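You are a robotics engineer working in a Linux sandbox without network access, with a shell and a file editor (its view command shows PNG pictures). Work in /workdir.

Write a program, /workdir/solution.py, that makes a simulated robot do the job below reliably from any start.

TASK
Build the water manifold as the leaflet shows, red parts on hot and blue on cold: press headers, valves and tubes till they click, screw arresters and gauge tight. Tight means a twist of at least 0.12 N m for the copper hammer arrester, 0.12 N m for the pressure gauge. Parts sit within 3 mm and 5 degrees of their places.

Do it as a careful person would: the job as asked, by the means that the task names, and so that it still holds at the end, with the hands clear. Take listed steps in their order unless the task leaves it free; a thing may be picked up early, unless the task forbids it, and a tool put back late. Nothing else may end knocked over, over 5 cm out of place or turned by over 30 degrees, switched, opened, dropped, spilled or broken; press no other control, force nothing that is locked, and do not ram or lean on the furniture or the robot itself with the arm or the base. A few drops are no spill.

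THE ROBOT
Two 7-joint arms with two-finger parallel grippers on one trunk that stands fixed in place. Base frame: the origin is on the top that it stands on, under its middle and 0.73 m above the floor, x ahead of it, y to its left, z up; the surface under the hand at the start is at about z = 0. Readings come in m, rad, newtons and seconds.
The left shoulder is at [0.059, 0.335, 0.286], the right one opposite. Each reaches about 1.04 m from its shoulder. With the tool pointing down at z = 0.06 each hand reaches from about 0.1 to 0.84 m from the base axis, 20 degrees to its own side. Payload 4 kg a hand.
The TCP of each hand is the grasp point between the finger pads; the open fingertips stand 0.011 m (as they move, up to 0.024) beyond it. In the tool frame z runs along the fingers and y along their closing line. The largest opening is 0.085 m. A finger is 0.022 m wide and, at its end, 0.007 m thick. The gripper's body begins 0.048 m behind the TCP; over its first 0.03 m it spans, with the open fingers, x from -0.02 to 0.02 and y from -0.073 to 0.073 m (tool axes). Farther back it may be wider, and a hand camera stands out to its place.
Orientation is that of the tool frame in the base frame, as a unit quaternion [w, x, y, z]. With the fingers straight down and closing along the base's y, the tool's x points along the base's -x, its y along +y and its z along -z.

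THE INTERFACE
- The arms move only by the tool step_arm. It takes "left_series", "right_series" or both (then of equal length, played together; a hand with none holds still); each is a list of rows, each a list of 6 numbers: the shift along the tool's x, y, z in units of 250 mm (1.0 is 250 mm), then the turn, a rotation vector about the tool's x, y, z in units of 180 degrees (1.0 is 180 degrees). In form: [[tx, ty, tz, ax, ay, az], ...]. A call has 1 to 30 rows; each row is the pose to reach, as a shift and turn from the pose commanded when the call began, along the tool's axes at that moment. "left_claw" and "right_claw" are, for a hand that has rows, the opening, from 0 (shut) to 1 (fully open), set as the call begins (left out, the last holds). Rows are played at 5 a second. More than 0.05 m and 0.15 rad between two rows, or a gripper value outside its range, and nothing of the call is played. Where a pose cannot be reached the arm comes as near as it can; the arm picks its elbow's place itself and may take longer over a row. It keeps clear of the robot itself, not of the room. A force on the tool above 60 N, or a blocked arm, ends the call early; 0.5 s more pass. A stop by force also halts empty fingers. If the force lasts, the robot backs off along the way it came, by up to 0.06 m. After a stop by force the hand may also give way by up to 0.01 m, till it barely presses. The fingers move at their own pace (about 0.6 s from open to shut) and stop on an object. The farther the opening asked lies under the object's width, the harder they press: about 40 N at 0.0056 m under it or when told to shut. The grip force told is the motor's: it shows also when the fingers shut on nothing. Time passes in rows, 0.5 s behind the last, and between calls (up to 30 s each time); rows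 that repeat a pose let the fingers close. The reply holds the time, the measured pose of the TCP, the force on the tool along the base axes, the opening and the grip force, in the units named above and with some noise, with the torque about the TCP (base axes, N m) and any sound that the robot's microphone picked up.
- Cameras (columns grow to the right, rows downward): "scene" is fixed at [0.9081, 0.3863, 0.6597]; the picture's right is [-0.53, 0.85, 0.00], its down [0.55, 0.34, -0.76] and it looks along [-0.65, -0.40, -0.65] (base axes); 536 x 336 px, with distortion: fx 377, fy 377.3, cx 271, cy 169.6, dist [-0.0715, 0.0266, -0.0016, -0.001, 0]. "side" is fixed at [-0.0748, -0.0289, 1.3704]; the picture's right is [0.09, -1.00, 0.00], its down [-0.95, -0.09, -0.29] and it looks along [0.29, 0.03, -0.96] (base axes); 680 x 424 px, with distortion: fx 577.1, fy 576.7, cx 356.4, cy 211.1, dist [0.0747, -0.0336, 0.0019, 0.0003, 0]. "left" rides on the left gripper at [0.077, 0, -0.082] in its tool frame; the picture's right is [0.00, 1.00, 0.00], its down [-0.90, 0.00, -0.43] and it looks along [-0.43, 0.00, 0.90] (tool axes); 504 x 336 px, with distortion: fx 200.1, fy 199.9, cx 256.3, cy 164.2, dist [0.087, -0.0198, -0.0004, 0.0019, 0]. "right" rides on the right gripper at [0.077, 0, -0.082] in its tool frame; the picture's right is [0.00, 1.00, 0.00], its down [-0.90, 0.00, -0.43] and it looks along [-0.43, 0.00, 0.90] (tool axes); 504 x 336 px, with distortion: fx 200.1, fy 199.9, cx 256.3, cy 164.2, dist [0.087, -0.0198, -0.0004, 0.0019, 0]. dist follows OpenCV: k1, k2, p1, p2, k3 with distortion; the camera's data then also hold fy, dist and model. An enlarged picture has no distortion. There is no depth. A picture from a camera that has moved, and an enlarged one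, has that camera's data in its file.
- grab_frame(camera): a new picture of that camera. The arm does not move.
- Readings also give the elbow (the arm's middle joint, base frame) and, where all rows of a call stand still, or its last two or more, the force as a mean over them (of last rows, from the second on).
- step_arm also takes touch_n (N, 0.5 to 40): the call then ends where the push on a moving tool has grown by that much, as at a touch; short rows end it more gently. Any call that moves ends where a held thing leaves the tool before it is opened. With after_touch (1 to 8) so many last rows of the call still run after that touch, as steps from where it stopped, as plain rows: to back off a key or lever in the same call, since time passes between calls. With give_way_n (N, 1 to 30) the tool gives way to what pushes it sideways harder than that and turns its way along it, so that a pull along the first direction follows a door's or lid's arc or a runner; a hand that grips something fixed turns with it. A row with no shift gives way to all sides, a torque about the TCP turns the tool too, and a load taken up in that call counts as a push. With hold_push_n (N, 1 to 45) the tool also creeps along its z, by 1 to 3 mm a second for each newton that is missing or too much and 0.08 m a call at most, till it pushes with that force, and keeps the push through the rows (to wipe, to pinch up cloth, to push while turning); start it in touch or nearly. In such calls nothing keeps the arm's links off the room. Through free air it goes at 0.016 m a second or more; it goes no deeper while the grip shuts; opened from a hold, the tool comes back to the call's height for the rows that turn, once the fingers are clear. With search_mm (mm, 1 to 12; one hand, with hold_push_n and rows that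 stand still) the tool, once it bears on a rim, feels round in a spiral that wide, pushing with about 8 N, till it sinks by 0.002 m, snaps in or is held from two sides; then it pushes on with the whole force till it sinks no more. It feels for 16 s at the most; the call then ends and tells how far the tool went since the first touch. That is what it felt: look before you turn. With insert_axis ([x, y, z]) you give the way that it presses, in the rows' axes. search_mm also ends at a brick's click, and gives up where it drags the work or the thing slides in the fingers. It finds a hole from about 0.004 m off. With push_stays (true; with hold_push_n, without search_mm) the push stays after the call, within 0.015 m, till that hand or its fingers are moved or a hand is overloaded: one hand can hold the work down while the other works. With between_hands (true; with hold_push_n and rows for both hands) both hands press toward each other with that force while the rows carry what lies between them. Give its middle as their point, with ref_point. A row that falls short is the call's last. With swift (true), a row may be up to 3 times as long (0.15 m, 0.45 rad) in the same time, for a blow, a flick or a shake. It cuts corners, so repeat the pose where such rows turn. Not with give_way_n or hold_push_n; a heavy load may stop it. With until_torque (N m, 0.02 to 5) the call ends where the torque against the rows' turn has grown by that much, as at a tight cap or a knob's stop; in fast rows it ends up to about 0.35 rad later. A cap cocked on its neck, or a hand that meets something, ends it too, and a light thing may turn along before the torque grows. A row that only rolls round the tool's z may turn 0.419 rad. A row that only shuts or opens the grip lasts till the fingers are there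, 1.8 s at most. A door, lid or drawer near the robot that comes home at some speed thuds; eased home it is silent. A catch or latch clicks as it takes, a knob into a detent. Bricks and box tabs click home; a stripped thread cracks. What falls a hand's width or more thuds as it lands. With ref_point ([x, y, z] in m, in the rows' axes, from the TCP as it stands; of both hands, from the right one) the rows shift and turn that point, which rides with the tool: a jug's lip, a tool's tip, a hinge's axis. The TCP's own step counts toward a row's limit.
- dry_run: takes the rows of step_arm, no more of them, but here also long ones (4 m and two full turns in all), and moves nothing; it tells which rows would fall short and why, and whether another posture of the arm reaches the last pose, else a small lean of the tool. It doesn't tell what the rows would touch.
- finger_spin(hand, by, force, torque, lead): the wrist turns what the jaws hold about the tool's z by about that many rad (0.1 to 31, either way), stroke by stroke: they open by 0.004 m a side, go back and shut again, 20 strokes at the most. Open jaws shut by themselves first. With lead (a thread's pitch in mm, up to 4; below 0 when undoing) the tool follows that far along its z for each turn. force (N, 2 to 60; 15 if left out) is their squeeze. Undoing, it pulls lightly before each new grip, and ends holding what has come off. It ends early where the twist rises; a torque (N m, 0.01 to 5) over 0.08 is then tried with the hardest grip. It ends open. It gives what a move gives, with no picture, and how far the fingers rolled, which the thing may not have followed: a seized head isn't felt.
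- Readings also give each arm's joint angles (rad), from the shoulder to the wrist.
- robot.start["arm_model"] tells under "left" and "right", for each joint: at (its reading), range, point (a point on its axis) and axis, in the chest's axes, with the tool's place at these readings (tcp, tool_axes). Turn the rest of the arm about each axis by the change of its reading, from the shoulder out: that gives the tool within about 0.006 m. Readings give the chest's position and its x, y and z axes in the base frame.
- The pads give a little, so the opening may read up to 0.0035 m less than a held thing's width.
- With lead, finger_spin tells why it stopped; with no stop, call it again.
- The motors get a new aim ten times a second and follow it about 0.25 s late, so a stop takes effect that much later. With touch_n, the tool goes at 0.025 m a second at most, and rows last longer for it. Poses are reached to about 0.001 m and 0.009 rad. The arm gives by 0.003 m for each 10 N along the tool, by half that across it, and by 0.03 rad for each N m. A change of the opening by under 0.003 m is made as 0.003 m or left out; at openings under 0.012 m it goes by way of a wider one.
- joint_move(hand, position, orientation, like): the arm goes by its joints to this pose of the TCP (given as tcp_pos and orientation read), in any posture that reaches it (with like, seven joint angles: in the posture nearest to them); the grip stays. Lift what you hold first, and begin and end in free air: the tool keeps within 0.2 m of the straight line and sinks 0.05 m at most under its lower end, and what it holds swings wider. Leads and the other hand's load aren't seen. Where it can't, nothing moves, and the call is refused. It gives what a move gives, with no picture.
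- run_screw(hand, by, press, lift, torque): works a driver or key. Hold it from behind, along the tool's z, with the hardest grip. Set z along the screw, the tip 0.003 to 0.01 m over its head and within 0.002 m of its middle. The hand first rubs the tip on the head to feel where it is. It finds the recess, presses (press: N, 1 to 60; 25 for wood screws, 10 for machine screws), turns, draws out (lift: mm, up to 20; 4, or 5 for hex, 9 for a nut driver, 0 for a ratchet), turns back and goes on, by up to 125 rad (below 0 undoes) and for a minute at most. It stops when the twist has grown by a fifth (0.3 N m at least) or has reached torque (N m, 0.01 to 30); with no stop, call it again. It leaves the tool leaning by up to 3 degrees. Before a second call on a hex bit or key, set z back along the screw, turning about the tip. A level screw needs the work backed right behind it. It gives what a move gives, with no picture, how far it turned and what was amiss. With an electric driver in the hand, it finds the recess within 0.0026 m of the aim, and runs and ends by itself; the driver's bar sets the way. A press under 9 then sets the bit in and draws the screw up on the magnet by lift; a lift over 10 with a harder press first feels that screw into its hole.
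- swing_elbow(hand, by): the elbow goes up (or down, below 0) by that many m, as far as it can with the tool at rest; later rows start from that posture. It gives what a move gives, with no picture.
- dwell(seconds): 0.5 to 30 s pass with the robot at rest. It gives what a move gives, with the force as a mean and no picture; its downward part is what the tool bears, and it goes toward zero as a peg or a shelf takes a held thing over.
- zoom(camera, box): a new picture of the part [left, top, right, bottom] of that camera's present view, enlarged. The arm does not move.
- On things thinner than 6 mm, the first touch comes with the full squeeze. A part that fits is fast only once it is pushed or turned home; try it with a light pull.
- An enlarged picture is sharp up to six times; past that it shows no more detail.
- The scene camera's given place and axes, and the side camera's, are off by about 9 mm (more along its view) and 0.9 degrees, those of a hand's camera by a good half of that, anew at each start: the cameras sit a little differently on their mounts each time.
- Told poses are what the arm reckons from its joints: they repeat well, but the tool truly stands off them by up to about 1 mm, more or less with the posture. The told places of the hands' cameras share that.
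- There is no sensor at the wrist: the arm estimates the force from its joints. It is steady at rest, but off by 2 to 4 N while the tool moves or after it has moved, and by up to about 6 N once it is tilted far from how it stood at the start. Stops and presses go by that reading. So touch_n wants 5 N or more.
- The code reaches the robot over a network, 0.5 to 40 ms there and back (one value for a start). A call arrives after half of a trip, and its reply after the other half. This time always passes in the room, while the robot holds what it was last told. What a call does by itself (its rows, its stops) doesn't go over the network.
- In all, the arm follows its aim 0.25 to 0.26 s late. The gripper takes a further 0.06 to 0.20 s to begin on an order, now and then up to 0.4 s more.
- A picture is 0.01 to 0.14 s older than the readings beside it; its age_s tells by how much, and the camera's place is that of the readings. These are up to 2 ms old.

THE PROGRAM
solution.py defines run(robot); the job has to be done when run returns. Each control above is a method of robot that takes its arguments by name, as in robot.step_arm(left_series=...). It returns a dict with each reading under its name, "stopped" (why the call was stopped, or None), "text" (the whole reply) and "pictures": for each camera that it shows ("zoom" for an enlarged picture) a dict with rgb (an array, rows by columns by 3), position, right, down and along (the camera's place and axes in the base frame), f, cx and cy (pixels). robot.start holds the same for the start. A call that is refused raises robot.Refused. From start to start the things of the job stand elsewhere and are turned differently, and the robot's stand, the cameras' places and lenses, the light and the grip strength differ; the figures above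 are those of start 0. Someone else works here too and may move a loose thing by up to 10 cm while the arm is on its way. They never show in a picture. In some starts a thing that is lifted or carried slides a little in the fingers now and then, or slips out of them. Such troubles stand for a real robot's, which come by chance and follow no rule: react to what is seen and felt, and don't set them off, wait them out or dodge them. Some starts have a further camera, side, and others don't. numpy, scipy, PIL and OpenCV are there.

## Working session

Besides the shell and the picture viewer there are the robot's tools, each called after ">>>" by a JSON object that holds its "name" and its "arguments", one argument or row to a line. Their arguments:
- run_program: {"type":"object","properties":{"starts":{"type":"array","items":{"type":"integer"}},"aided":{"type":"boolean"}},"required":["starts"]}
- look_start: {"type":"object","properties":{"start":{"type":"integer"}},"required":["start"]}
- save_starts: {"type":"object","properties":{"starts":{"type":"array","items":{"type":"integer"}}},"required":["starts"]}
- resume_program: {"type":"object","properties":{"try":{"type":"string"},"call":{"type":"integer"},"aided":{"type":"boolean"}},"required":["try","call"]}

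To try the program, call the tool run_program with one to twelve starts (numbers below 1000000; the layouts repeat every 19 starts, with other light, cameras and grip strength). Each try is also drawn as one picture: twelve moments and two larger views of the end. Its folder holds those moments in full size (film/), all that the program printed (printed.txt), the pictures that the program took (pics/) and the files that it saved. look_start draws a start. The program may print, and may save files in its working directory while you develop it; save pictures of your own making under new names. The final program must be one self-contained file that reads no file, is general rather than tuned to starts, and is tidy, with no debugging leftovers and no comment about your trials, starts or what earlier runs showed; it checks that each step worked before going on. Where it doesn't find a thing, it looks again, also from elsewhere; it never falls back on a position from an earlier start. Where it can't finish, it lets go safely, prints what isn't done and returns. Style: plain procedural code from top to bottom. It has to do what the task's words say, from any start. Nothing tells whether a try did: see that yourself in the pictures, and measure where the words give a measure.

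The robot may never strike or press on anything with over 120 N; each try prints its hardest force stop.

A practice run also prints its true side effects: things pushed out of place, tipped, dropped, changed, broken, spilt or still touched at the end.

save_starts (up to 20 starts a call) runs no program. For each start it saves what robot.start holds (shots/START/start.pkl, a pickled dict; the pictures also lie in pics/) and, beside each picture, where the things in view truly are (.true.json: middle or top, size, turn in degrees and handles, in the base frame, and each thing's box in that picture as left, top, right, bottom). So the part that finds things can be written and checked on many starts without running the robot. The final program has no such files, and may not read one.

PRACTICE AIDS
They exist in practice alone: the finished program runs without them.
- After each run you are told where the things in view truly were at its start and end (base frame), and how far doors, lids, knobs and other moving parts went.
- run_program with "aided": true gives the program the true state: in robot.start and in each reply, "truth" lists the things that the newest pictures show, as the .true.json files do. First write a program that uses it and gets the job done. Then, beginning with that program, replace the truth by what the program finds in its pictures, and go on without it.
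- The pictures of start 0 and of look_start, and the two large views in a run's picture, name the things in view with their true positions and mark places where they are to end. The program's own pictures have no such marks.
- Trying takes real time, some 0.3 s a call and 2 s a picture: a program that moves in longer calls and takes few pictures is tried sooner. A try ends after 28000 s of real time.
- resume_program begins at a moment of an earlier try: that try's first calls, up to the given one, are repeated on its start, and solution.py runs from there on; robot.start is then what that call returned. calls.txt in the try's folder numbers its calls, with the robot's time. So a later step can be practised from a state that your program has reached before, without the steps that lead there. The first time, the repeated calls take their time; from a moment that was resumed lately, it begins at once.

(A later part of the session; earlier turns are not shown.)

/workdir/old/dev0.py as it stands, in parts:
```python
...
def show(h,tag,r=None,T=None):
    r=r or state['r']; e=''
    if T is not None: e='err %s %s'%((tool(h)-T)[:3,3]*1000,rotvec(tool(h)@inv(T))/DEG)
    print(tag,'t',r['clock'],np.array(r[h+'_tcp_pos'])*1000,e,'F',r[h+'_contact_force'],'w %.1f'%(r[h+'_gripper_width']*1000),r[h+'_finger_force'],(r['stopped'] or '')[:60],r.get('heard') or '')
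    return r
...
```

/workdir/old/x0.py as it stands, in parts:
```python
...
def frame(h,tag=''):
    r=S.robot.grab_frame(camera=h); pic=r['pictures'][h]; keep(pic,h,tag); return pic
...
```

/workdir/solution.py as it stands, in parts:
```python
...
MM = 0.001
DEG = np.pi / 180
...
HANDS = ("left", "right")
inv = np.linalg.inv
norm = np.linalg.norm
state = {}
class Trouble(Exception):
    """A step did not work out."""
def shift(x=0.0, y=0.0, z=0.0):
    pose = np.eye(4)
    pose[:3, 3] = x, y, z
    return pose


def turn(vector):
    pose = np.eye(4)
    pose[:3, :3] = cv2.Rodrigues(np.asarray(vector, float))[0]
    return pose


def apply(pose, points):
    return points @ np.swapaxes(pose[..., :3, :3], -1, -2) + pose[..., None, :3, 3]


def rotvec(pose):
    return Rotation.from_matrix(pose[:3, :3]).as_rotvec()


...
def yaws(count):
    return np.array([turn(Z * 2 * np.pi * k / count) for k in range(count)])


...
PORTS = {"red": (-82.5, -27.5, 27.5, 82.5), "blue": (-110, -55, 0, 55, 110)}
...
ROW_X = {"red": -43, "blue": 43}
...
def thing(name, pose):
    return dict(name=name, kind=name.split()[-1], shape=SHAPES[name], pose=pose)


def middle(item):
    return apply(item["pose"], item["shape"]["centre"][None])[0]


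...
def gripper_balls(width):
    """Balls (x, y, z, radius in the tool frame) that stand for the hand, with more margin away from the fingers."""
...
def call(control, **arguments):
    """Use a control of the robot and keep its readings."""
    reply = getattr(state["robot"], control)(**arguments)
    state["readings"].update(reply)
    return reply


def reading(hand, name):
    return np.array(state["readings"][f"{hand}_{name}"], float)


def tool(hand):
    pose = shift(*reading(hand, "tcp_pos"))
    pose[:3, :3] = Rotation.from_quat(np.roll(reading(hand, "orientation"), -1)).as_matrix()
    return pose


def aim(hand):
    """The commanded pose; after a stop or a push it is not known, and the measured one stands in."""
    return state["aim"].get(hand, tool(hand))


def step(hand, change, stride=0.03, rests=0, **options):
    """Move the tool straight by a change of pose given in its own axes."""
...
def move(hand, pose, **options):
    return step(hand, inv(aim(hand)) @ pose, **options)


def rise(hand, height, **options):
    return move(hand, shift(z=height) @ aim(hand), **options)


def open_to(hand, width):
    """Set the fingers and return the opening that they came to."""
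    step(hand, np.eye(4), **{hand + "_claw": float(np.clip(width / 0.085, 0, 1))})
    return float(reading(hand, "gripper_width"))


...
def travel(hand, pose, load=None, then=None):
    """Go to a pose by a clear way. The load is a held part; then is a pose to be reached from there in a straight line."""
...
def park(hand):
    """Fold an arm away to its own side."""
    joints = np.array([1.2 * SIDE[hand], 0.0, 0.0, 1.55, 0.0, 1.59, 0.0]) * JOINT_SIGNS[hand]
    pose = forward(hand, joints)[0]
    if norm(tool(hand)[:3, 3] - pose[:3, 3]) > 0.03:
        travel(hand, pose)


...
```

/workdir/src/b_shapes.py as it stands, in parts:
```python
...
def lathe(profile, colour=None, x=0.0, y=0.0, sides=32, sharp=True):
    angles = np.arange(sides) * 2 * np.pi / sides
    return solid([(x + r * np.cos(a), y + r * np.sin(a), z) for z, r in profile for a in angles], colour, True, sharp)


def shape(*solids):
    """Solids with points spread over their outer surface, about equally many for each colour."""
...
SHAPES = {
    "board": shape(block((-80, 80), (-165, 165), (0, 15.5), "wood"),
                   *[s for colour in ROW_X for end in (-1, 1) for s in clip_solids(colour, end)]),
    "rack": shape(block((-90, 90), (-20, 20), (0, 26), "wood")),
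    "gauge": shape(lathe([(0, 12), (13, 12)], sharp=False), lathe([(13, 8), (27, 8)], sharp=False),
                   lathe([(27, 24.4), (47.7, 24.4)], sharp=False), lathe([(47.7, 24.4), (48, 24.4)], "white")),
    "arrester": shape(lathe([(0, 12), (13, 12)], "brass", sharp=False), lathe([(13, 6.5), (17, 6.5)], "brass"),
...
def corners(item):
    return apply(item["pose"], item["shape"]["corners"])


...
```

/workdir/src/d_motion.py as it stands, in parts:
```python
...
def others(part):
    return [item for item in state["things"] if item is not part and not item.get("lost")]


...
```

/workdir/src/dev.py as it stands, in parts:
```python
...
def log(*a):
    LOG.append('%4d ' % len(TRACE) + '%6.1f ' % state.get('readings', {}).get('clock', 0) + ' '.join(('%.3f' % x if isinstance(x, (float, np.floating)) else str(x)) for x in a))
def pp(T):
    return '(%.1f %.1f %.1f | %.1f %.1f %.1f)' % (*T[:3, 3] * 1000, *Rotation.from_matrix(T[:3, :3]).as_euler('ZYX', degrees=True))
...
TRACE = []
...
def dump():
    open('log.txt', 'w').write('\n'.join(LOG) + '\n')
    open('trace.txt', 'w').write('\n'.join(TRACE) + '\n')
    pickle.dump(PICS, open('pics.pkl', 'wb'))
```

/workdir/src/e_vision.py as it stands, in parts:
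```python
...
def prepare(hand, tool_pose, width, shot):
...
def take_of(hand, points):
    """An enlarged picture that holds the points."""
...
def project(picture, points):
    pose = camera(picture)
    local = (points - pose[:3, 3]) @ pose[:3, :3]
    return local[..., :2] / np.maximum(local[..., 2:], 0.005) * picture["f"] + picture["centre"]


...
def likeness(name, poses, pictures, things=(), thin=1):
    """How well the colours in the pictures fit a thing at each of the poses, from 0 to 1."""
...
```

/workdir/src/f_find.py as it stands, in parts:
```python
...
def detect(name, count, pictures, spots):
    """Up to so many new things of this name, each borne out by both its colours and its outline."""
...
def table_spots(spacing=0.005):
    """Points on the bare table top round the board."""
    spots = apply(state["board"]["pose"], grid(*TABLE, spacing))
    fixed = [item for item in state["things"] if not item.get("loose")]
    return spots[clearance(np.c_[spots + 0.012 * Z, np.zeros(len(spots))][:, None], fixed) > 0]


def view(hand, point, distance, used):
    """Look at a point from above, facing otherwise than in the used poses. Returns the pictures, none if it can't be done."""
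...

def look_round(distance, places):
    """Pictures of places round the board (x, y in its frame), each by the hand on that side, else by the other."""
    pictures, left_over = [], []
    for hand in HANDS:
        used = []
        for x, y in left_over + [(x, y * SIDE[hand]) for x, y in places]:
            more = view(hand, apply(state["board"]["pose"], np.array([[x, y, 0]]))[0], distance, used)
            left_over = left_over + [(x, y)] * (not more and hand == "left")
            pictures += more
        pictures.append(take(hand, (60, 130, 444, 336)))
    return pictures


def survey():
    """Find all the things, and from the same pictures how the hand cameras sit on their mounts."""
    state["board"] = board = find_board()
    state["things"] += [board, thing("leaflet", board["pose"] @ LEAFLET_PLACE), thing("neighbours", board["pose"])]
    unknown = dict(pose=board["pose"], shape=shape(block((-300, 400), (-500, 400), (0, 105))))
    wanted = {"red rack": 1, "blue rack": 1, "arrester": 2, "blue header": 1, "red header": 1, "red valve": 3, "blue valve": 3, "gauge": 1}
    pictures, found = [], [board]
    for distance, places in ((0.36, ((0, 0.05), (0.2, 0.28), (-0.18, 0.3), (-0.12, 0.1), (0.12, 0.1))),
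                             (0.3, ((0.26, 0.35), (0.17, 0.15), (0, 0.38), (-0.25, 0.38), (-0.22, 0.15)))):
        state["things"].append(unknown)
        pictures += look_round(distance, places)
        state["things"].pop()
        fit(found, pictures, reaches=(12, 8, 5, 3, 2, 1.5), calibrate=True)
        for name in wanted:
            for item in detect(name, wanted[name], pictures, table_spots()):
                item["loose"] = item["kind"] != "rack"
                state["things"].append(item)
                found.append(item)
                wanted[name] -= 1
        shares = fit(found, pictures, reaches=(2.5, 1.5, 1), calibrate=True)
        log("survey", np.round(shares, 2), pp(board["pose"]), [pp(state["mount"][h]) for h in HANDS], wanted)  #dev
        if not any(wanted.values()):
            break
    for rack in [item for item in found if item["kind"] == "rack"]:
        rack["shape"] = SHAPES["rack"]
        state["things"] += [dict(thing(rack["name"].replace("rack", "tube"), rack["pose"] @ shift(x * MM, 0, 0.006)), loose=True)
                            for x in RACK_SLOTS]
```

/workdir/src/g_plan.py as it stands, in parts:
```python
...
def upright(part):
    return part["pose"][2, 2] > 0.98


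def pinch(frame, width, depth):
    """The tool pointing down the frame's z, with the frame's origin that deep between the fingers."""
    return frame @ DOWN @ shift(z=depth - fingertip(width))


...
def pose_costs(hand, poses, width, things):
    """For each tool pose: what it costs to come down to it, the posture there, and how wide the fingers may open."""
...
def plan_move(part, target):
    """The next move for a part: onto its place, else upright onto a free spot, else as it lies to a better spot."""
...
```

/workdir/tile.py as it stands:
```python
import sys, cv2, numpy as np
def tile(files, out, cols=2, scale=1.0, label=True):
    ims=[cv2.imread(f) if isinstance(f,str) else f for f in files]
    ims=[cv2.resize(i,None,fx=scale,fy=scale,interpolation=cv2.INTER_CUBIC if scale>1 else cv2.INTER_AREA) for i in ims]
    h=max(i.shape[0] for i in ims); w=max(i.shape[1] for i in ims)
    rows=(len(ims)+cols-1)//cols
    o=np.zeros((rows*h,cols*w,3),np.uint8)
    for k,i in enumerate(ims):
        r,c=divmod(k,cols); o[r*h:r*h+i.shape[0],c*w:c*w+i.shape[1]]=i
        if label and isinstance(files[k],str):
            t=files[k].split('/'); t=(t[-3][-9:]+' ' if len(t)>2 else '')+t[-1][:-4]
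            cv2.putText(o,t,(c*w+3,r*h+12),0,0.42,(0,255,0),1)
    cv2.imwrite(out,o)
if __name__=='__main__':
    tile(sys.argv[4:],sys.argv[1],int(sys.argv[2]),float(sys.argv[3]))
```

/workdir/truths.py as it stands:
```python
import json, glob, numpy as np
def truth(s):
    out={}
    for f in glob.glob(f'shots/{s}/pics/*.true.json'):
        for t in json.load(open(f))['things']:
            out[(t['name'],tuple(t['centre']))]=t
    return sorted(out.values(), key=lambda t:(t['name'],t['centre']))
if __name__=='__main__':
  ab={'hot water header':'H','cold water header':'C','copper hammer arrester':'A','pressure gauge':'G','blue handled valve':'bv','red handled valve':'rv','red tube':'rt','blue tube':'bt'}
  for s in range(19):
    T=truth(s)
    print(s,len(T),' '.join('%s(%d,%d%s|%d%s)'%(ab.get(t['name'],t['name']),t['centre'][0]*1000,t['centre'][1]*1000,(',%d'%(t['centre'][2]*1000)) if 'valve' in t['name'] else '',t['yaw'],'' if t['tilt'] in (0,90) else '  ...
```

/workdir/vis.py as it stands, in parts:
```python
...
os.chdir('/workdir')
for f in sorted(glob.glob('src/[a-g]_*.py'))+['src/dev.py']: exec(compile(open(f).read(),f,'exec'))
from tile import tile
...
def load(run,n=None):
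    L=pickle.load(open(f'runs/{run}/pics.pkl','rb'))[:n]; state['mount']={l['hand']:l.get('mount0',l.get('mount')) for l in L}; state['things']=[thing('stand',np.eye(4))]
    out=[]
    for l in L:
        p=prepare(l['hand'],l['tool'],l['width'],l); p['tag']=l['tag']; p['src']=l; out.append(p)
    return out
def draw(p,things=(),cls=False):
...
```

```bash
cd /workdir; cat > src/h_job.py <<'E'


# ---------------------------------------------------------------- handling the parts

# Heights (m) of a part's foot over its seat: where it meets the rim of what takes it, and where it bears before going home.
RIM = {"header": 0.0163, "gauge": 0.01, "arrester": 0.01, "valve": 0.017, "tube": 0.017}
BEARS = {"header": 0.0015, "gauge": 0.006, "arrester": 0.006, "valve": 0.003, "tube": 0.003}


def other_hand(hand):
    return HANDS[hand == "left"]


def lower(hand, pose, beyond=0.0):
    """Go down gently to a pose, or a little beyond, till something is touched. Returns how high above the pose the tool ended."""
    height = np.inf
    while True:
        stopped = move(hand, shift(z=-beyond) @ pose, touch_n=8)["stopped"]
        before, height = height, tool(hand)[2, 3] - pose[2, 3]
        if not stopped or height < 0.002 or height > before - 0.0015:
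            return height


def measure(hand, part):
    """Correct a resting part's pose from a close picture. Returns whether it was there."""
    picture, before = take_of(hand, corners(part)), part["pose"]
    rating = fit([part], [picture], reaches=(6, 4, 2.5, 1.5, 1))[0] * likeness(part["name"], part["pose"][None], [picture], others(part))[0]
    log("measure", part["name"], rating, pp(inv(before) @ part["pose"]), error(part))  #dev
    if rating < 0.25:
        part["pose"] = before
    return rating >= 0.25


def find_again(part):
    """Look for a part that isn't where it was: round its last place first, then all over the table."""
    part["lost"] = True
    point, pictures = middle(part) * [1, 1, 0], []
    spots = table_spots()
    for hand in sorted(HANDS, key=lambda hand: hand != state.get("hand")):
        used = []
        while len(pictures) < 4 and (more := view(hand, point, 0.3, used)):
            pictures += more
    found = pictures and detect(part["name"], 1, pictures, spots[norm(spots - point, axis=1) < 0.2])
    for distance, places in SURVEY_VIEWS:
        if not found:
            pictures += look_round(distance, places)
            found = detect(part["name"], 1, pictures, spots)
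    if not found:
        raise Trouble(f"a {part['name']} was not found again")
    part.update(pose=found[0]["pose"], lost=False)


def approach(part, move_):
    """Bring the fingers over the part and look. Returns the grasp, or None if the part lies otherwise than planned for."""
    hand = state["hand"] = move_["hand"]
    if "hold" in move_:
        part["pose"] = move_["grasp"] @ inv(move_["hold"])
    planned, width = part["pose"], move_.get("width", 0)
    park(other_hand(hand))
    open_to(hand, move_.get("opening", 0))
    lift = shift(z=corners(part)[:, 2].max() + 0.02 - apply(move_["grasp"], gripper_balls(width + 0.014)[:48, :3])[:, 2].min())
    travel(hand, lift @ move_["grasp"], then=move_["grasp"])
    if not measure(hand, part):
        find_again(part)
        return None
    grasp = part["pose"] @ inv(planned) @ move_["grasp"]
    if norm(rotvec(inv(grasp) @ move_["grasp"])) > 0.3 or not np.isfinite(pose_costs(hand, grasp[None], width, others(part))[0][0]):
        return None
    move(hand, lift @ grasp)
    if lower(hand, grasp) > 0.003:
        part.setdefault("tried", []).append((hand, inv(part["pose"]) @ grasp))
        move(hand, lift @ grasp)
        raise Trouble(f"the fingers met something beside a {part['name']}")
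    return grasp


def grip(hand, part, grasp, move_):
    """Shut the fingers on the part and lift it."""
    width = open_to(hand, 0)
    off = (inv(grasp) @ tool(hand))[:3, 3]
    part["hold"] = move_["hold"] @ shift(off[0], 0, off[2])
    log("grip", part["name"], width * 1000, error(part))  #dev
    if abs(width - move_["width"]) > 0.004:
        part.setdefault("tried", []).append((hand, move_["hold"]))
        raise Trouble(f"the grip on a {part['name']} failed")
    part["width"] = width
    rise(hand, 0.03 + 0.055 * (part["kind"] == "tube"), stride=0.012)
    check_grip(hand, part)


def check_grip(hand, part):
    part["pose"] = tool(hand) @ inv(part["hold"])
    if reading(hand, "gripper_width") < part["width"] - 0.005:
        raise Trouble(f"a {part['name']} slipped out of the fingers")


def check_hold(hand, part, picture):
    """See whether the part sits in the fingers as it was taken. Returns whether it had to be corrected."""
    expected = part["pose"] = tool(hand) @ inv(part["hold"])
    loose = 4 * DEG if part["kind"] == "valve" else 0.3 * DEG
    share = fit([part], [picture], np.array([3 * MM, 0.5 * MM, 4 * MM, loose, 5 * DEG, loose]), tool(hand), (6, 4, 2.5, 1.5, 1))[0]
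    moved = norm(corners(part) - apply(expected, part["shape"]["corners"]), axis=1).max()
    log("hold", part["name"], share, moved * 1000, pp(inv(expected) @ part["pose"]), error(part), error(dict(part, pose=expected)))  #dev
    if share > 0.4 and moved > 0.0018:
        part["hold"] = inv(part["pose"]) @ tool(hand)
        return True
    part["pose"] = expected
    return False


def let_go(hand, part, opening):
    """Open the fingers and lift them clear of the part."""
    part["pose"] = tool(hand) @ inv(part.pop("hold"))
    open_to(hand, opening)
    rise(hand, max(corners(part)[:, 2].max() + 0.02 - apply(tool(hand), gripper_balls(opening)[:48, :3])[:, 2].min(), 0.02), stride=0.012)


def set_down(hand, part, move_):
    goal = move_["goal"]
    travel(hand, shift(z=0.03) @ goal @ part["hold"], part, then=goal @ part["hold"])
    check_grip(hand, part)
    check_hold(hand, part, take_of(hand, corners(part)))
    move(hand, shift(z=0.015) @ goal @ part["hold"])
    height = lower(hand, goal @ part["hold"], beyond=0.008)
    log("set down", part["name"], height * 1000, error(dict(part, pose=goal)))  #dev
    if height > 0.008:
        rise(hand, 0.02)
        raise Trouble(f"the spot for a {part['name']} was not free")
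    let_go(hand, part, move_["release"])
    part["pose"] = goal


def push_aside(hand, part, grasp, move_):
    move(hand, shift(*move_["way"]) @ grasp, stride=0.005, touch_n=15)
    move(hand, shift(*-0.004 * move_["way"] / norm(move_["way"])) @ aim(hand))
    rise(hand, 0.05, stride=0.012)
    part["pose"] = move_["goal"]
    if not measure(hand, part):
        find_again(part)


def height_over(hand, part, goal):
    """How high the held part's foot is over its goal, allowing for how the arm gives under its push."""
    return (tool(hand) @ inv(part["hold"]))[2, 3] - goal[2, 3] + 0.0003 * max(reading(hand, "contact_force")[2], 0)


def press(hand, force, **options):
    """Push straight down with that force. Returns whether something clicked."""
    clicks = state["clicks"]
    step(hand, np.eye(4), rests=6, hold_push_n=force, insert_axis=(-tool(hand)[2, :3]).tolist(), **options)
    return state["clicks"] > clicks


def insert(hand, part, move_, seat):
    """Bring the held part over its seat, line it up by sight and lower it in. Returns its goal as seen from there."""
    kind, goal = part["kind"], move_["goal"]
    over = shift(z=RIM[kind] + 0.022)
    travel(hand, over @ goal @ part["hold"], part, then=goal @ part["hold"])
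    check_grip(hand, part)
    picture = take_of(hand, np.r_[corners(part), goal[:3, 3] + 0.04 * np.r_[np.eye(3), -np.eye(3)]])
    check_hold(hand, part, picture)
    known = seat["pose"]
    share = fit([seat], [picture], np.array([1.5, 1.5, 0.02, 0.3, 0.3, 2]) * MM, reaches=(3, 2, 1.2, 1))[0]
    log("seat", seat["name"], share, pp(inv(known) @ seat["pose"]), error(seat))  #dev
    goal, seat["pose"] = seat["pose"] @ inv(known) @ goal if share > 0.3 else goal, known
    move(hand, shift(z=RIM[kind] + 0.005) @ goal @ part["hold"])
    height = lower(hand, shift(z=BEARS[kind]) @ goal @ part["hold"], beyond=0.008) + BEARS[kind]
    log("touch", part["name"], height * 1000, pp(inv(goal) @ tool(hand) @ inv(part["hold"])))  #dev
    if height > (RIM[kind] + BEARS[kind]) / 2:
        press(hand, 12, search_mm=4)
        log("searched", height_over(hand, part, goal) * 1000, pp(inv(goal) @ tool(hand) @ inv(part["hold"])))  #dev
    return goal


def screw_tight(hand, part, goal):
    for _ in range(3):
        state["aim"].pop(hand, None)
        reply = call("finger_spin", hand=hand, by=25, force=15, torque=0.2, lead=2)
        log("spin", reply["stopped"], reply.get("fingers rolled"), pp(inv(goal) @ tool(hand) @ inv(part["hold"])))  #dev
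        if "torque" in str(reply["stopped"]):
            return True
    return False


def press_with_fingertips(hand, part, goal):
    """Press a part home from above with the shut fingers."""
    top = part["shape"]["corners"][:, 2].max() - 0.021 * (part["name"] == "red header")
    poses = np.array([pinch(goal @ shift(z=top) @ heading @ turn(Y * lean * DEG), 0, 0) for heading in yaws(12) for lean in (0, 8, 16)])
    costs = pose_costs(hand, poses, 0, others(part))[0] + 30 * (1 + poses[:, 2, 2]) - poses[:, :3, 0] @ tool(hand)[:3, 0]
    pose = poses[costs.argmin()]
    open_to(hand, 0)
    travel(hand, shift(z=0.025) @ pose, then=pose)
    clicks = state["clicks"]
    height = lower(hand, pose, beyond=0.005)
    log("fingertips", height * 1000)  #dev
    for force in (30, 45):
        if state["clicks"] == clicks:
            press(hand, force)
            log("pressed", force, state["clicks"] - clicks, (tool(hand)[2, 3] - pose[2, 3]) * 1000, reading(hand, "contact_force"))  #dev
    if state["clicks"] == clicks:
        rise(hand, -0.004, stride=0.0005, rests=3)
    move(hand, shift(z=0.03) @ pose, stride=0.012)
    return state["clicks"] > clicks


def fasten(hand, part, move_, seat):
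    """Put the held part on its seat and press or screw it home."""
    clicks = state["clicks"]
    goal = insert(hand, part, move_, seat)
    if part["kind"] in SCREWED:
        done = screw_tight(hand, part, goal)
    else:
        for force in (18, 28):
            if state["clicks"] == clicks:
                press(hand, force)
                log("pressed", force, state["clicks"] - clicks, height_over(hand, part, goal) * 1000, reading(hand, "contact_force"))  #dev
        done = state["clicks"] > clicks
        rise(hand, 0.0003 * max(reading(hand, "contact_force")[2] - 3, 0))
    let_go(hand, part, move_["release"])
    part["pose"] = move_["goal"]
    if not done and part["kind"] not in SCREWED:
        done = press_with_fingertips(hand, part, goal)
    measure(hand, part)  #dev
    part["pose"] = move_["goal"]  #dev
    part["loose"] = False
    if not done:
        raise Trouble(f"a {part['name']} did not go home")


def carry_out(part, move_, seat):
    """Make one planned move with a part."""
    log("move", part["name"], move_["aim"], move_["hand"], move_["cost"], pp(move_["grasp"]), "->", pp(move_["goal"]))  #dev
    hand, grasp = move_["hand"], approach(part, move_)
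    if grasp is None:
        return
    if move_["aim"] == "push":
        return push_aside(hand, part, grasp, move_)
    grip(hand, part, grasp, move_)
    if move_["aim"] == "table":
        set_down(hand, part, move_)
    else:
        fasten(hand, part, move_, seat)


def mount(name, seat, place):
    """Mount one part of this name at a place given in its seat's frame. Returns the part."""
    target = seat["pose"] @ place
    for _ in range(12):
        parts = [item for item in others(None) if item.get("loose") and item["name"] == name]
        parts.sort(key=lambda item: norm(middle(item) - target[:3, 3]) - upright(item))
        for part in parts:
            move_ = plan_move(part, target)
            if np.isfinite(move_["cost"]):
                break
        else:
            raise Trouble(f"no {name} can be taken")
        carry_out(part, move_, seat)
        if not part["loose"]:
            return part
    raise Trouble(f"a {name} could not be mounted")


# ---------------------------------------------------------------- the job

def port(colour, index):
    """The place of a part on a header's port, with a valve's handle to the front."""
    return shift(0, PORTS[colour][index] * MM, 0.034) @ turn(Z * np.pi)


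def build():
    survey()
    headers = {colour: mount(colour + " header", state["board"], shift(ROW_X[colour] * MM, 0, 0.018)) for colour in ("blue", "red")}
    for name, colour, index in (("gauge", "blue", 0), ("arrester", "blue", 1), ("arrester", "red", 0)):
        mount(name, headers[colour], port(colour, index))
    valves = [(colour, mount(colour + " valve", headers[colour], port(colour, index))) for colour in headers for index in (-3, -2, -1)]
    for colour, valve in valves:
        mount(colour + " tube", valve, shift(z=0.043))


def run(robot):
    state.update(robot=robot, readings=dict(robot.start), aim={}, clicks=0, things=[thing("stand", np.eye(4))], mount={})
    for hand in HANDS:
        lens = robot.start["pictures"][hand]
        eye = shift(*lens["position"])
        eye[:3, :3] = Rotation.from_matrix(np.c_[lens["right"], lens["down"], lens["along"]]).as_matrix()
        state["mount"][hand] = inv(tool(hand)) @ eye
    try:
        build()
    except Trouble as trouble:
        print("Not done:", trouble)
    finally:  #dev
        dump()  #dev
E
python - <<'E'
s=open('/workdir/src/f_find.py').read()
s=s.replace('''    for distance, places in ((0.36, ((0, 0.05), (0.2, 0.28), (-0.18, 0.3), (-0.12, 0.1), (0.12, 0.1))),
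                             (0.3, ((0.26, 0.35), (0.17, 0.15), (0, 0.38), (-0.25, 0.38), (-0.22, 0.15)))):''','''    for distance, places in SURVEY_VIEWS:''')
s=s.replace('''def look_round(''','''SURVEY_VIEWS = ((0.36, ((0, 0.05), (0.2, 0.28), (-0.18, 0.3), (-0.12, 0.1), (0.12, 0.1))),
                (0.3, ((0.26, 0.35), (0.17, 0.15), (0, 0.38), (-0.25, 0.38), (-0.22, 0.15))))


def look_round(''')
open('/workdir/src/f_find.py','w').write(s)
s=open('/workdir/src/dev.py').read()
s+='''    pickle.dump(SNAPS, open('snaps.pkl', 'wb'))
SNAPS = []
TRUTH = {}
def error(item):
    """nearest true thing of that kind in the newest truth"""
    T = [t for t in state['readings'].get('truth') or [] if item['kind'] in t['name']]
    if not T: return ''
    c = corners(item); m = (apply(item['pose'], item['shape']['centre'][None]))[0]
    t = min(T, key=lambda t: norm(np.array(t['centre']) - m))
    return 'E[%.1f %.1f %.1f y%.0f t%.0f z%s]' % (*(m - t['centre']) * 1000, t['yaw'], t['tilt'], [round(v * 1000) for v in t['foot_top_z']])
'''
open('/workdir/src/dev.py','w').write(s)
E
cat > mk.py <<'E'
"""mk.py [final | exp/file.py] : build solution.py"""
import glob,sys
parts=[open(f).read() for f in sorted(glob.glob('/workdir/src/[a-h]_*.py'))]
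src=''.join(parts)
if sys.argv[1:]==['final']:
    src=''.join(l for l in src.splitlines(True) if not l.rstrip().endswith('#dev'))
else:
    src+=open('/workdir/src/dev.py').read()+''.join(open(f).read() for f in sys.argv[1:])
compile(src,'solution.py','exec'); open('/workdir/solution.py','w').write(src); print(len(src.splitlines()),'lines')
E
sed -i "s/src\/\[a-g\]_/src\/[a-h]_/" vis.py; python mk.py
```

```text
1352 lines
```

>>> {"name": "run_program", "arguments": {
  "starts": [0],
  "aided": true
}}

```text
start 0: the program ran to its end; ended at 199 s after 99 calls; force stops 0; side effects: none; picture: runs/012_start0/film.png
truly, at the start (base frame, m): hot water header middle [0.403, 0.028, 0.026], turned -85.0 degrees; cold water header middle [0.464, -0.006, 0.026], turned -91.0 degrees; copper hammer arrester middle [0.442, 0.195, 0.014], turned 163.0 degrees; copper hammer arrester middle [0.459, -0.339, 0.014], turned 33.0 degrees; pressure gauge middle [0.466, -0.203, 0.024], turned -47.0 degrees; blue handled valve middle [0.147, -0.116, 0.011], turned 0.0 degrees; blue handled valve middle [0.302, -0.165, 0.012], turned 56.0 degrees; blue handled valve middle [0.324, -0.369, 0.011], turned -10.0 degrees; red handled valve middle [0.127, 0.04, 0.011], turned 13.0 degrees; red handled valve middle [0.341, 0.262, 0.011], turned 71.0 degrees; red handled valve middle [0.497, 0.296, 0.011], turned -77.0 degrees; red tube middle [0.24, 0.342, 0.051], turned -90.0 degrees; red tube middle [0.3, 0.342, 0.051], turned -90.0 degrees; red tube middle [0.36, 0.342, 0.051], turned -90.0 degrees; blue tube middle [0.24, -0.288, 0.051], turned -90.0 degrees; blue tube middle [0.3, -0.288, 0.051], turned -90.0 degrees
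truly, at the end (base frame, m): hot water header middle [0.242, 0.027, 0.044], turned -90.0 degrees; cold water header middle [0.328, 0.027, 0.044], turned -90.0 degrees; copper hammer arrester middle [0.442, 0.195, 0.014], turned 163.0 degrees; copper hammer arrester middle [0.459, -0.339, 0.014], turned 33.0 degrees; pressure gauge middle [0.378, -0.196, 0.02], turned -176.0 degrees; blue handled valve middle [0.147, -0.116, 0.011], turned 0.0 degrees; blue handled valve middle [0.295, -0.173, 0.011], turned 53.0 degrees; blue handled valve middle [0.324, -0.369, 0.011], turned -10.0 degrees; red handled valve middle [0.127, 0.04, 0.011], turned 13.0 degrees; red handled valve middle [0.341, 0.262, 0.011], turned 71.0 degrees; red handled valve middle [0.497, 0.296, 0.011], turned -77.0 degrees; red tube middle [0.24, 0.342, 0.051], turned -90.0 degrees; red tube middle [0.3, 0.342, 0.051], turned -90.0 degrees; red tube middle [0.36, 0.342, 0.051], turned -90.0 degrees; blue tube middle [0.24, -0.288, 0.051], turned -90.0 degrees; blue tube middle [0.3, -0.288, 0.051], turned -90.0 degrees
Not done: a gauge did not go home
```

```bash
cd /workdir; cat runs/012_start0/log.txt | cut -c1-260; tail -12 runs/012_start0/trace.txt | cut -c1-330
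```

```text
   4   10.6 board 0.907 (290.0 24.0 0.0 | 0.0 0.0 0.0)
  38   61.1 found red rack 0.526 (301.7 340.4 0.0 | 0.4 0.0 -0.0)
  38   61.1 found blue rack 0.378 (302.0 -285.9 0.0 | 179.7 0.0 0.0)
  38   61.1 found arrester 0.674 (504.2 -310.4 13.5 | 49.4 90.0 -162.8)
  38   61.1 found arrester 0.565 (392.9 209.8 13.5 | -37.3 90.0 -19.7)
  38   61.1 found blue header 0.421 (461.6 -8.2 0.0 | -1.0 0.0 -0.0)
  38   61.1 found red header 0.478 (400.6 26.9 0.0 | 4.4 0.0 -0.0)
  38   61.1 found red valve 0.589 (312.8 266.9 12.6 | 69.8 17.0 90.0)
  38   61.1 found red valve 0.542 (524.6 306.6 12.7 | -77.5 17.0 90.0)
  38   61.1 found red valve 0.480 (113.7 69.6 12.6 | 12.8 17.0 90.0)
  38   61.1 found blue valve 0.427 (140.5 -89.2 12.6 | -0.1 17.0 90.0)
  38   61.1 found blue valve 0.414 (325.9 -338.0 12.6 | -11.0 17.0 90.0)
  38   61.1 found blue valve 0.374 (271.5 -150.5 12.6 | 50.3 17.0 90.0)
  38   61.1 found gauge 0.532 (469.9 -200.3 0.0 | -0.7 -0.0 0.0)
  38   61.1 survey [0.85 0.75 0.52 0.86 0.82 0.73 0.76 0.9  0.87 0.81 0.71 0.76 0.67 0.61] (283.9 26.2 0.0 | -0.4 -0.0 -0.0) ['(80.8 -1.2 -79.0 | 90.2 0.3 -25.2)', '(75.1 -5.5 -75.9 | 90.5 -0.2 -24.0)'] {'red rack': 0, 'blue rack': 0, 'arrester': 0, 'blue head
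  38   61.1 move blue header place left 0.946 (462.8 -6.8 43.8 | -91.0 -0.0 180.0) -> (326.9 25.8 18.0 | -0.4 -0.0 -0.0)
  44  105.7 measure blue header 0.608 (1.0 0.4 -0.0 | -0.0 0.0 -0.0) E[-0.2 -0.4 -0.5 y-91 t0 z[0, 51]]
  47  110.5 grip blue header 30.100 E[-0.2 -0.4 -0.5 y-91 t0 z[0, 51]]
  51  115.5 hold blue header 0.836 2.673 (0.1 0.5 0.3 | 0.0 0.0 0.9) E[0.1 0.1 -0.1 y-90 t0 z[56, 108]] E[-0.0 0.0 -0.4 y-90 t0 z[56, 108]]
  51  115.5 seat board 0.705 (1.3 -0.0 -0.0 | -0.0 -0.0 0.0) 
  53  118.2 touch blue header 1.919 (-0.1 0.9 1.9 | 0.1 -0.1 0.5)
  54  120.1 pressed 18 0 7.418 [-3.   3.1 20. ]
  55  122.0 pressed 28 0 9.118 [-3.1  4.8 26. ]
  61  129.8 fingertips 0.336
  62  131.8 pressed 30 1 -0.764 [-4.7  5.2 29.5]
  64  132.9 measure blue header 0.721 (0.4 0.9 -0.0 | 0.2 0.0 0.0) E[-0.7 -0.2 -0.5 y-90 t0 z[18, 69]]
  64  132.9 move red header place left 0.241 (401.6 27.6 37.8 | -85.2 -0.0 180.0) -> (240.9 26.5 18.0 | -0.4 -0.0 -0.0)
  68  137.0 measure red header 0.648 (0.7 -0.1 -0.0 | -0.1 0.0 -0.0) E[-0.7 -0.4 -0.5 y-85 t0 z[0, 51]]
  71  141.8 grip red header 30.100 E[0.3 -0.4 -0.5 y-85 t0 z[0, 51]]
  76  147.4 hold red header 0.885 2.782 (0.1 1.1 0.2 | 0.0 0.0 1.2) E[0.1 0.2 0.7 y-90 t0 z[56, 107]] E[0.0 -0.3 0.5 y-90 t0 z[56, 107]]
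  76  147.4 seat board 0.857 (1.2 0.0 -0.0 | 0.1 -0.0 0.0) 
  78  150.0 touch red header 0.349 (-0.2 0.9 0.4 | 0.0 0.0 0.9)
  82  153.4 measure red header 0.620 (1.1 -0.0 -0.0 | 0.2 0.0 -0.0) E[-0.0 -0.5 -0.5 y-90 t0 z[18, 69]]
  82  153.4 move gauge place left 0.286 (468.3 -200.7 49.3 | -76.2 -0.0 -180.0) -> (326.1 -84.2 52.0 | -30.4 -0.0 0.0)
  85  159.1 measure gauge 0.302 (-1.1 -3.1 -0.0 | -1.2 -0.0 -0.0) E[1.1 -0.8 0.0 y-47 t0 z[0, 48]]
  88  163.6 grip gauge 48.300 E[0.1 -1.8 0.0 y-47 t0 z[0, 48]]
  91  167.5 hold gauge 0.870 7.570 (-1.4 5.1 -5.0 | 0.0 0.6 1.7) E[0.4 3.1 -4.8 y-75 t0 z[84, 132]] E[-0.8 -1.3 0.2 y-75 t0 z[84, 132]]
  91  167.5 seat blue header 0.833 (1.3 1.2 0.0 | 0.0 -0.0 -0.0) E[0.2 -0.0 -0.5 y-90 t0 z[18, 69]]
  93  169.7 touch gauge 6.048 (0.6 -0.7 6.1 | 0.0 0.2 0.2)
  94  192.3 spin the grip shut on nothing 2.793 (-1.1 0.4 3.8 | 20.2 0.2 -0.2)
  95  194.3 spin the jaws are shut, and hold nothing 0.000 (-1.1 0.4 3.8 | 20.2 0.2 -0.2)
  96  196.4 spin the jaws are shut, and hold nothing 0.000 (-1.1 0.4 3.8 | 20.2 0.2 -0.2)
  99  198.9 measure gauge 0.042 (2.8 -0.3 -0.0 | -4.4 -0.0 -0.0) E[-49.7 110.1 56.0 y-176 t62 z[-19, 60]]
  88  163.6 step_a l {'left_claw': 0.0} (466.9 -203.5 49.2 | -77.5 0.0 180.0) F[-1.1, -1.7, 3.3] w48.3  
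  89  164.7 step_a l  (467.1 -202.9 79.2 | -77.4 0.0 180.0) F[0.3, -1.1, -0.3] w48.3  
  90  167.5 joint_ l  (326.3 -83.9 133.4 | -105.4 -0.2 -180.0) F[1.1, -0.8, -1.2] w48.3  
  91 zoom pic 31
  92  168.4 step_a l  (326.3 -86.4 121.7 | -105.4 -1.6 180.0) F[0.0, 0.1, -1.4] w48.3  
  93  169.7 step_a l {'touch_n': 8} (326.8 -87.3 112.4 | -105.4 -1.6 -179.9) F[0.3, -0.2, 0.7] w48.3 stopped in row 1 (left hand): the force on the tool changed by as much as was asked; the commanded pose now li 
  94  192.3 finger l {'by': 25, 'force': 15, 'torque': 0.2, 'lead': 2} (327.2 -85.3 110.2 | -85.2 -1.9 179.9) F[0.9, 0.5, 0.4] w0.0 the grip shut on nothing fingers rolled: 2.793 strokes: 2
  95  194.3 finger l {'by': 25, 'force': 15, 'torque': 0.2, 'lead': 2} (327.2 -85.3 110.2 | -85.2 -1.9 179.9) F[0.9, 0.5, 0.5] w0.0 the jaws are shut, and hold nothing fingers rolled: 0.0 strokes: 0
  96  196.4 finger l {'by': 25, 'force': 15, 'torque': 0.2, 'lead': 2} (327.2 -85.3 110.2 | -85.2 -1.9 179.9) F[0.9, 0.4, 0.4] w0.0 the jaws are shut, and hold nothing fingers rolled: 0.0 strokes: 0
  97  197.7 step_a l {'left_claw': 0.739} (327.2 -85.3 110.1 | -85.2 -1.9 179.9) F[0.9, 0.4, 0.5] w63.3  
  98  198.9 step_a l  (326.9 -85.5 142.9 | -85.2 -1.9 179.9) F[0.6, 0.9, 1.0] w63.3  
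  99 zoom pic 32
```

```bash
cd /workdir; cat > show.py <<'E'
"""show.py run pic [pic..] : overlays of believed poses"""
exec(open('/workdir/vis.py').read())
run=sys.argv[1]; L=pickle.load(open(f'runs/{run}/pics.pkl','rb')); ims=[]
for a in sys.argv[2:]:
    l=L[int(a.rstrip('rc'))]; state['mount']={l['hand']:l['mount']}
    p=prepare(l['hand'],l['tool'],l['width'],l)
    th=[thing(n if 'rack' not in n else 'rack',T if h is None else l['tool']@inv(h)) for n,T,h in l['known'] if n not in('stand','leaflet','neighbours')]
    ims.append(draw(p,[] if a[-1] in 'rc' else th,a[-1]=='c'))
tile(ims,'tmp/o.png',2 if len(ims)<5 else 3,1.0 if len(ims)<5 else 0.8)
E
python show.py 012_start0 30 30r 31 31r; python -c "
import pickle
L=pickle.load(open('/workdir/runs/012_start0/pics.pkl','rb')); print(len(L),[(i,l['rgb'].shape,round(l['f'])) for i,l in enumerate(L)][28:])"
```

```text
33 [(28, (332, 504, 3), 207), (29, (332, 504, 3), 224), (30, (332, 504, 3), 662), (31, (332, 504, 3), 391), (32, (332, 504, 3), 676)]
```

View /workdir/tmp/o.png

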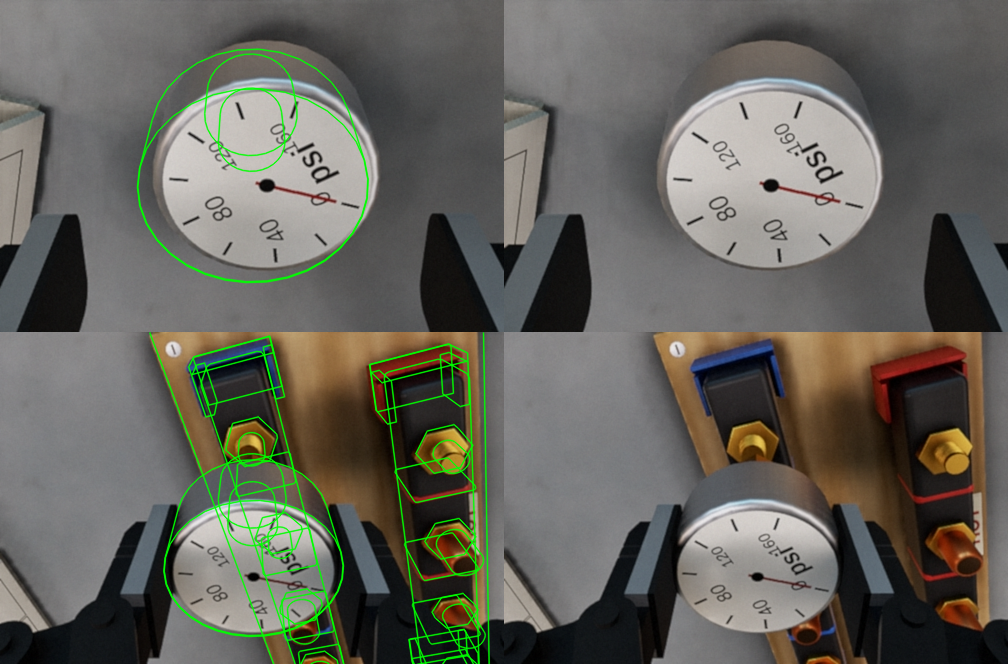

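```bash
cd /workdir; cat > t6.py <<'E'
exec(open('/workdir/vis.py').read())
L=pickle.load(open('runs/012_start0/pics.pkl','rb'))
from scipy.optimize import least_squares
for k,z0,c0 in ((30,0.0,(0.4665,-0.2035)),(31,0.0841,(0.3263,-0.0839))):
    l=L[k]; state['mount']={l['hand']:l['mount']}; p=prepare(l['hand'],l['tool'],l['width'],l)
    g=p['rgb'].mean(2).astype(np.float32)
    for z in (0.048,):
        pts=[]
        for a in np.arange(0,360,6)*DEG:
            r=np.arange(0.0205,0.027,0.00005); P=np.c_[c0[0]+r*np.cos(a),c0[1]+r*np.sin(a),np.full(len(r),z+z0)]
            u=project(p,P).astype(np.float32); v=cv2.remap(g,u[None,:,0],u[None,:,1],cv2.INTER_LINEAR)[0]
            d=v[:-8]-v[8:]; i=np.flatnonzero((d[1:-1]>12)&(d[1:-1]>=d[:-2])&(d[1:-1]>=d[2:]))
            if len(i): pts.append(P[i[0]+5,:2])
        pts=np.array(pts); s=least_squares(lambda x:(norm(pts-x[:2],axis=1)-x[2])*1000,[*c0,0.022],loss='cauchy',f_scale=0.2); print(k,z,s.x*1000,np.median(abs(s.fun)),len(pts))
    state['things']=[]
    ims=[]
    G=dict(pose=shift(*s.x[:2],z0),shape=shape(lathe([(47.9,s.x[2]*1000),(48,s.x[2]*1000)]),lathe([(27,24),(46,24)])))
    cv2.imwrite(f'tmp/g{k}.png',draw(p,[G]))
tile(['tmp/g30.png','tmp/g31.png'],'tmp/o.png',2,1.2,False)
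E
python t6.py
```

```text
30 0.048 [ 465.797 -203.22    21.985] 0.048260858766328504 60
31 0.048 [326.383 -83.586  21.936] 0.05402539874100991 60
```

View /workdir/tmp/o.png

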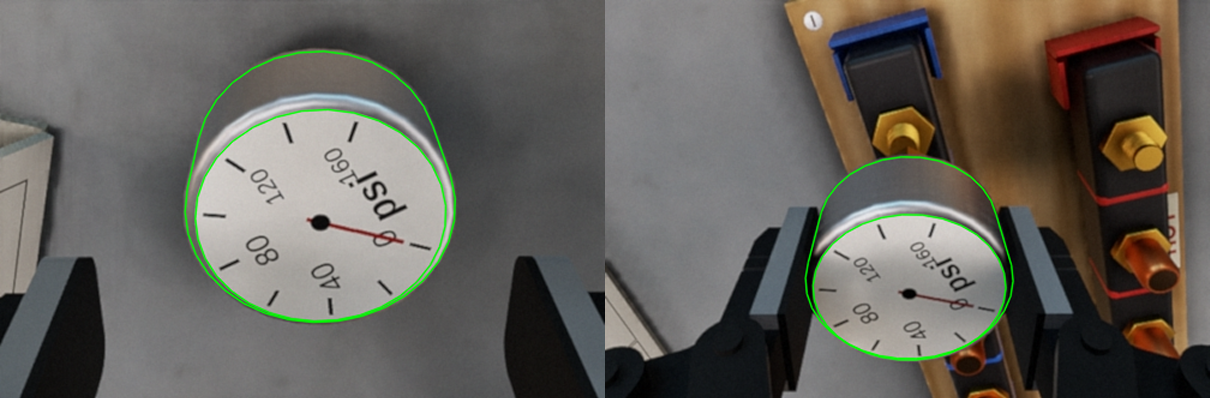

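```bash
cd /workdir; python - <<'E'
def sub(f,a,b,n=1):
    s=open(f).read(); assert a in s,(f,a); open(f,'w').write(s.replace(a,b) if n==0 else s.replace(a,b,n))
sub('src/b_shapes.py','''lathe([(27, 24.4), (47.7, 24.4)], sharp=False), lathe([(47.7, 24.4), (48, 24.4)], "white")),''','''lathe([(27, 24), (46, 24), (47.7, 22.3)], sharp=False), lathe([(47.7, 22), (48, 22)], "white")),''')
sub('src/g_plan.py','48.8','48',0)
s=open('src/h_job.py').read()
a=s.index('def check_hold'); b=s.index('def let_go')
s=s[:a]+'''def check_hold(hand, part, picture):
    """See whether the part still sits in the fingers as it was taken, has slid down in them or has turned."""
    expected, views = tool(hand) @ inv(part["hold"]), []
    for slide, sideways, tilt, doubt in ((0.01, 0.01, 0.01, 0), (6, 0.01, 0.01, 0.1), (5, 3, 6, 0.22)):
        part["pose"] = expected
        share = fit([part], [picture], np.r_[np.array([sideways, sideways, slide]) * MM, np.full(3, tilt * DEG)], reaches=(7, 4, 2.5, 1.5, 1))[0]
        views.append((share - doubt, part["pose"]))
        log("  hold", share, pp(inv(expected) @ part["pose"]), error(part))  #dev
    part["pose"] = max(views, key=lambda view_: view_[0])[1]
    part["hold"] = inv(part["pose"]) @ tool(hand)


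'''+s[b:]
s=s.replace('''    """How high the held part's foot is over its goal, allowing for how the arm gives under its push."""
    return (tool(hand) @ inv(part["hold"]))[2, 3] - goal[2, 3] + 0.0003 * max(reading(hand, "contact_force")[2], 0)''','''    return (tool(hand) @ inv(part["hold"]))[2, 3] - goal[2, 3]''')
s=s.replace('''    goal, seat["pose"] = seat["pose"] @ inv(known) @ goal if share > 0.3 else goal, known
''','''    if share < 0.3:
        seat["pose"] = known
    goal = move_["goal"] = seat["pose"] @ inv(known) @ goal
''')
s=s.replace('''    target = seat["pose"] @ place
    for _ in range(12):
''','''    for _ in range(12):
        snap()  #dev
        target = seat["pose"] @ place
''')
a=s.index('def port('); b=s.index('def run(')
s=s[:a]+'''def leaflet_steps():
    """In order: what each step is called, its part, what that sits on, and its place there (valve handles to the front)."""
    def on_port(label, name, colour, index):
        return label, name, f"{colour} header", shift(0, PORTS[colour][index] * MM, 0.034) @ turn(Z * np.pi)

    rows = [(colour, k) for colour in ("blue", "red") for k in (1, 2, 3)]
    return ([(f"{colour} header", f"{colour} header", "board", shift(ROW_X[colour] * MM, 0, 0.018)) for colour in ("blue", "red")]
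            + [on_port("gauge", "gauge", "blue", 0), on_port("cold arrester", "arrester", "blue", 1), on_port("hot arrester", "arrester", "red", 0)]
            + [on_port(f"{colour} valve {k}", f"{colour} valve", colour, k - 4) for colour, k in rows]
            + [(f"{colour} tube {k}", f"{colour} tube", f"{colour} valve {k}", shift(z=0.043)) for colour, k in rows])


def build():
    done = state["done"]
    if not done:  #dev
        survey()  #dev
    done["board"] = state["board"]
    for label, name, seat, place in leaflet_steps():
        if label not in done:
            done[label] = mount(name, done[seat], place)


'''+s[b:]
s=s.replace('clicks=0, things','clicks=0, done={}, things')
s=s.replace('''    try:
        build()''','''    restore()  #dev
    try:
        build()''')
open('src/h_job.py','w').write(s)
s=open('src/dev.py').read()
s+='''RESUME = None
def snap():
    for t in state['things']:
        if 'name' in t and t['shape'] is SHAPES['rack']: t['name'] = 'rack'
    slim = [{k: v for k, v in t.items() if k != 'shape'} for t in state['things']]
    idx = {id(t): i for i, t in enumerate(state['things'])}
    SNAPS.append(pickle.dumps(dict(call=len(TRACE), things=slim, done={k: idx[id(v)] for k, v in state['done'].items()}, mount=state['mount'], aim=state['aim'], hand=state.get('hand'))))
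def unsnap(S):
    state['things'] = [dict(t, shape=SHAPES[t['name']]) for t in S['things']]
    state['done'] = {k: state['things'][i] for k, i in S['done'].items()}; state['board'] = state['done']['board']
    state.update(mount=S['mount'], aim=S['aim'])
    if S['hand']: state['hand'] = S['hand']
def restore():
    if RESUME:
        S = pickle.loads(RESUME); unsnap(S); TRACE.extend([''] * S['call'])
        state['robot'].start['pictures'].update(S['lens'])
'''
open('src/dev.py','w').write(s)
open('mk.py','w').write('''"""mk.py [final | run call | exp/file.py] : build solution.py"""
import glob,sys,pickle
src=''.join(open(f).read() for f in sorted(glob.glob('/workdir/src/[a-h]_*.py')))
args=sys.argv[1:]
if args==['final']:
    src=''.join(l for l in src.splitlines(True) if not l.rstrip().endswith('#dev'))
else:
    src+=open('/workdir/src/dev.py').read()+''.join(open(f).read() for f in args if f.endswith('.py'))
    args=[a for a in args if not a.endswith('.py')]
    if args:
        S=[s for s in map(pickle.loads,pickle.load(open(f'/workdir/runs/{args[0]}/snaps.pkl','rb'))) if s['call']<=int(args[1])][-1]
        P=pickle.load(open('/workdir/shots/0/start.pkl','rb'))['pictures']
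        S['lens']={h:dict(P[h],rgb=P[h]['rgb'][:,:,:0]) for h in ('left','right')}
        src+='RESUME = %r\\n'%pickle.dumps(S); print('resume at call',S['call'])
compile(src,'solution.py','exec'); open('/workdir/solution.py','w').write(src); print(len(src.splitlines()),'lines')
''')
sub('src/h_job.py','''    for hand in HANDS:
        lens = robot.start["pictures"][hand]''','''    restore()  #dev
    for hand in HANDS if not state["mount"] else ():  #dev
        lens = robot.start["pictures"][hand]''')
sub('src/h_job.py','''    restore()  #dev
    try:''','''    try:''')
sub('src/h_job.py','''    for hand in HANDS if not state["mount"] else ():  #dev''','''    for hand in HANDS:
        if hand in state["mount"]: continue  #dev''')
sub('src/h_job.py','''    if not done:  #dev
        survey()  #dev
''','''    if not done:
        survey()
''')
E
python mk.py
```

```text
1377 lines
```

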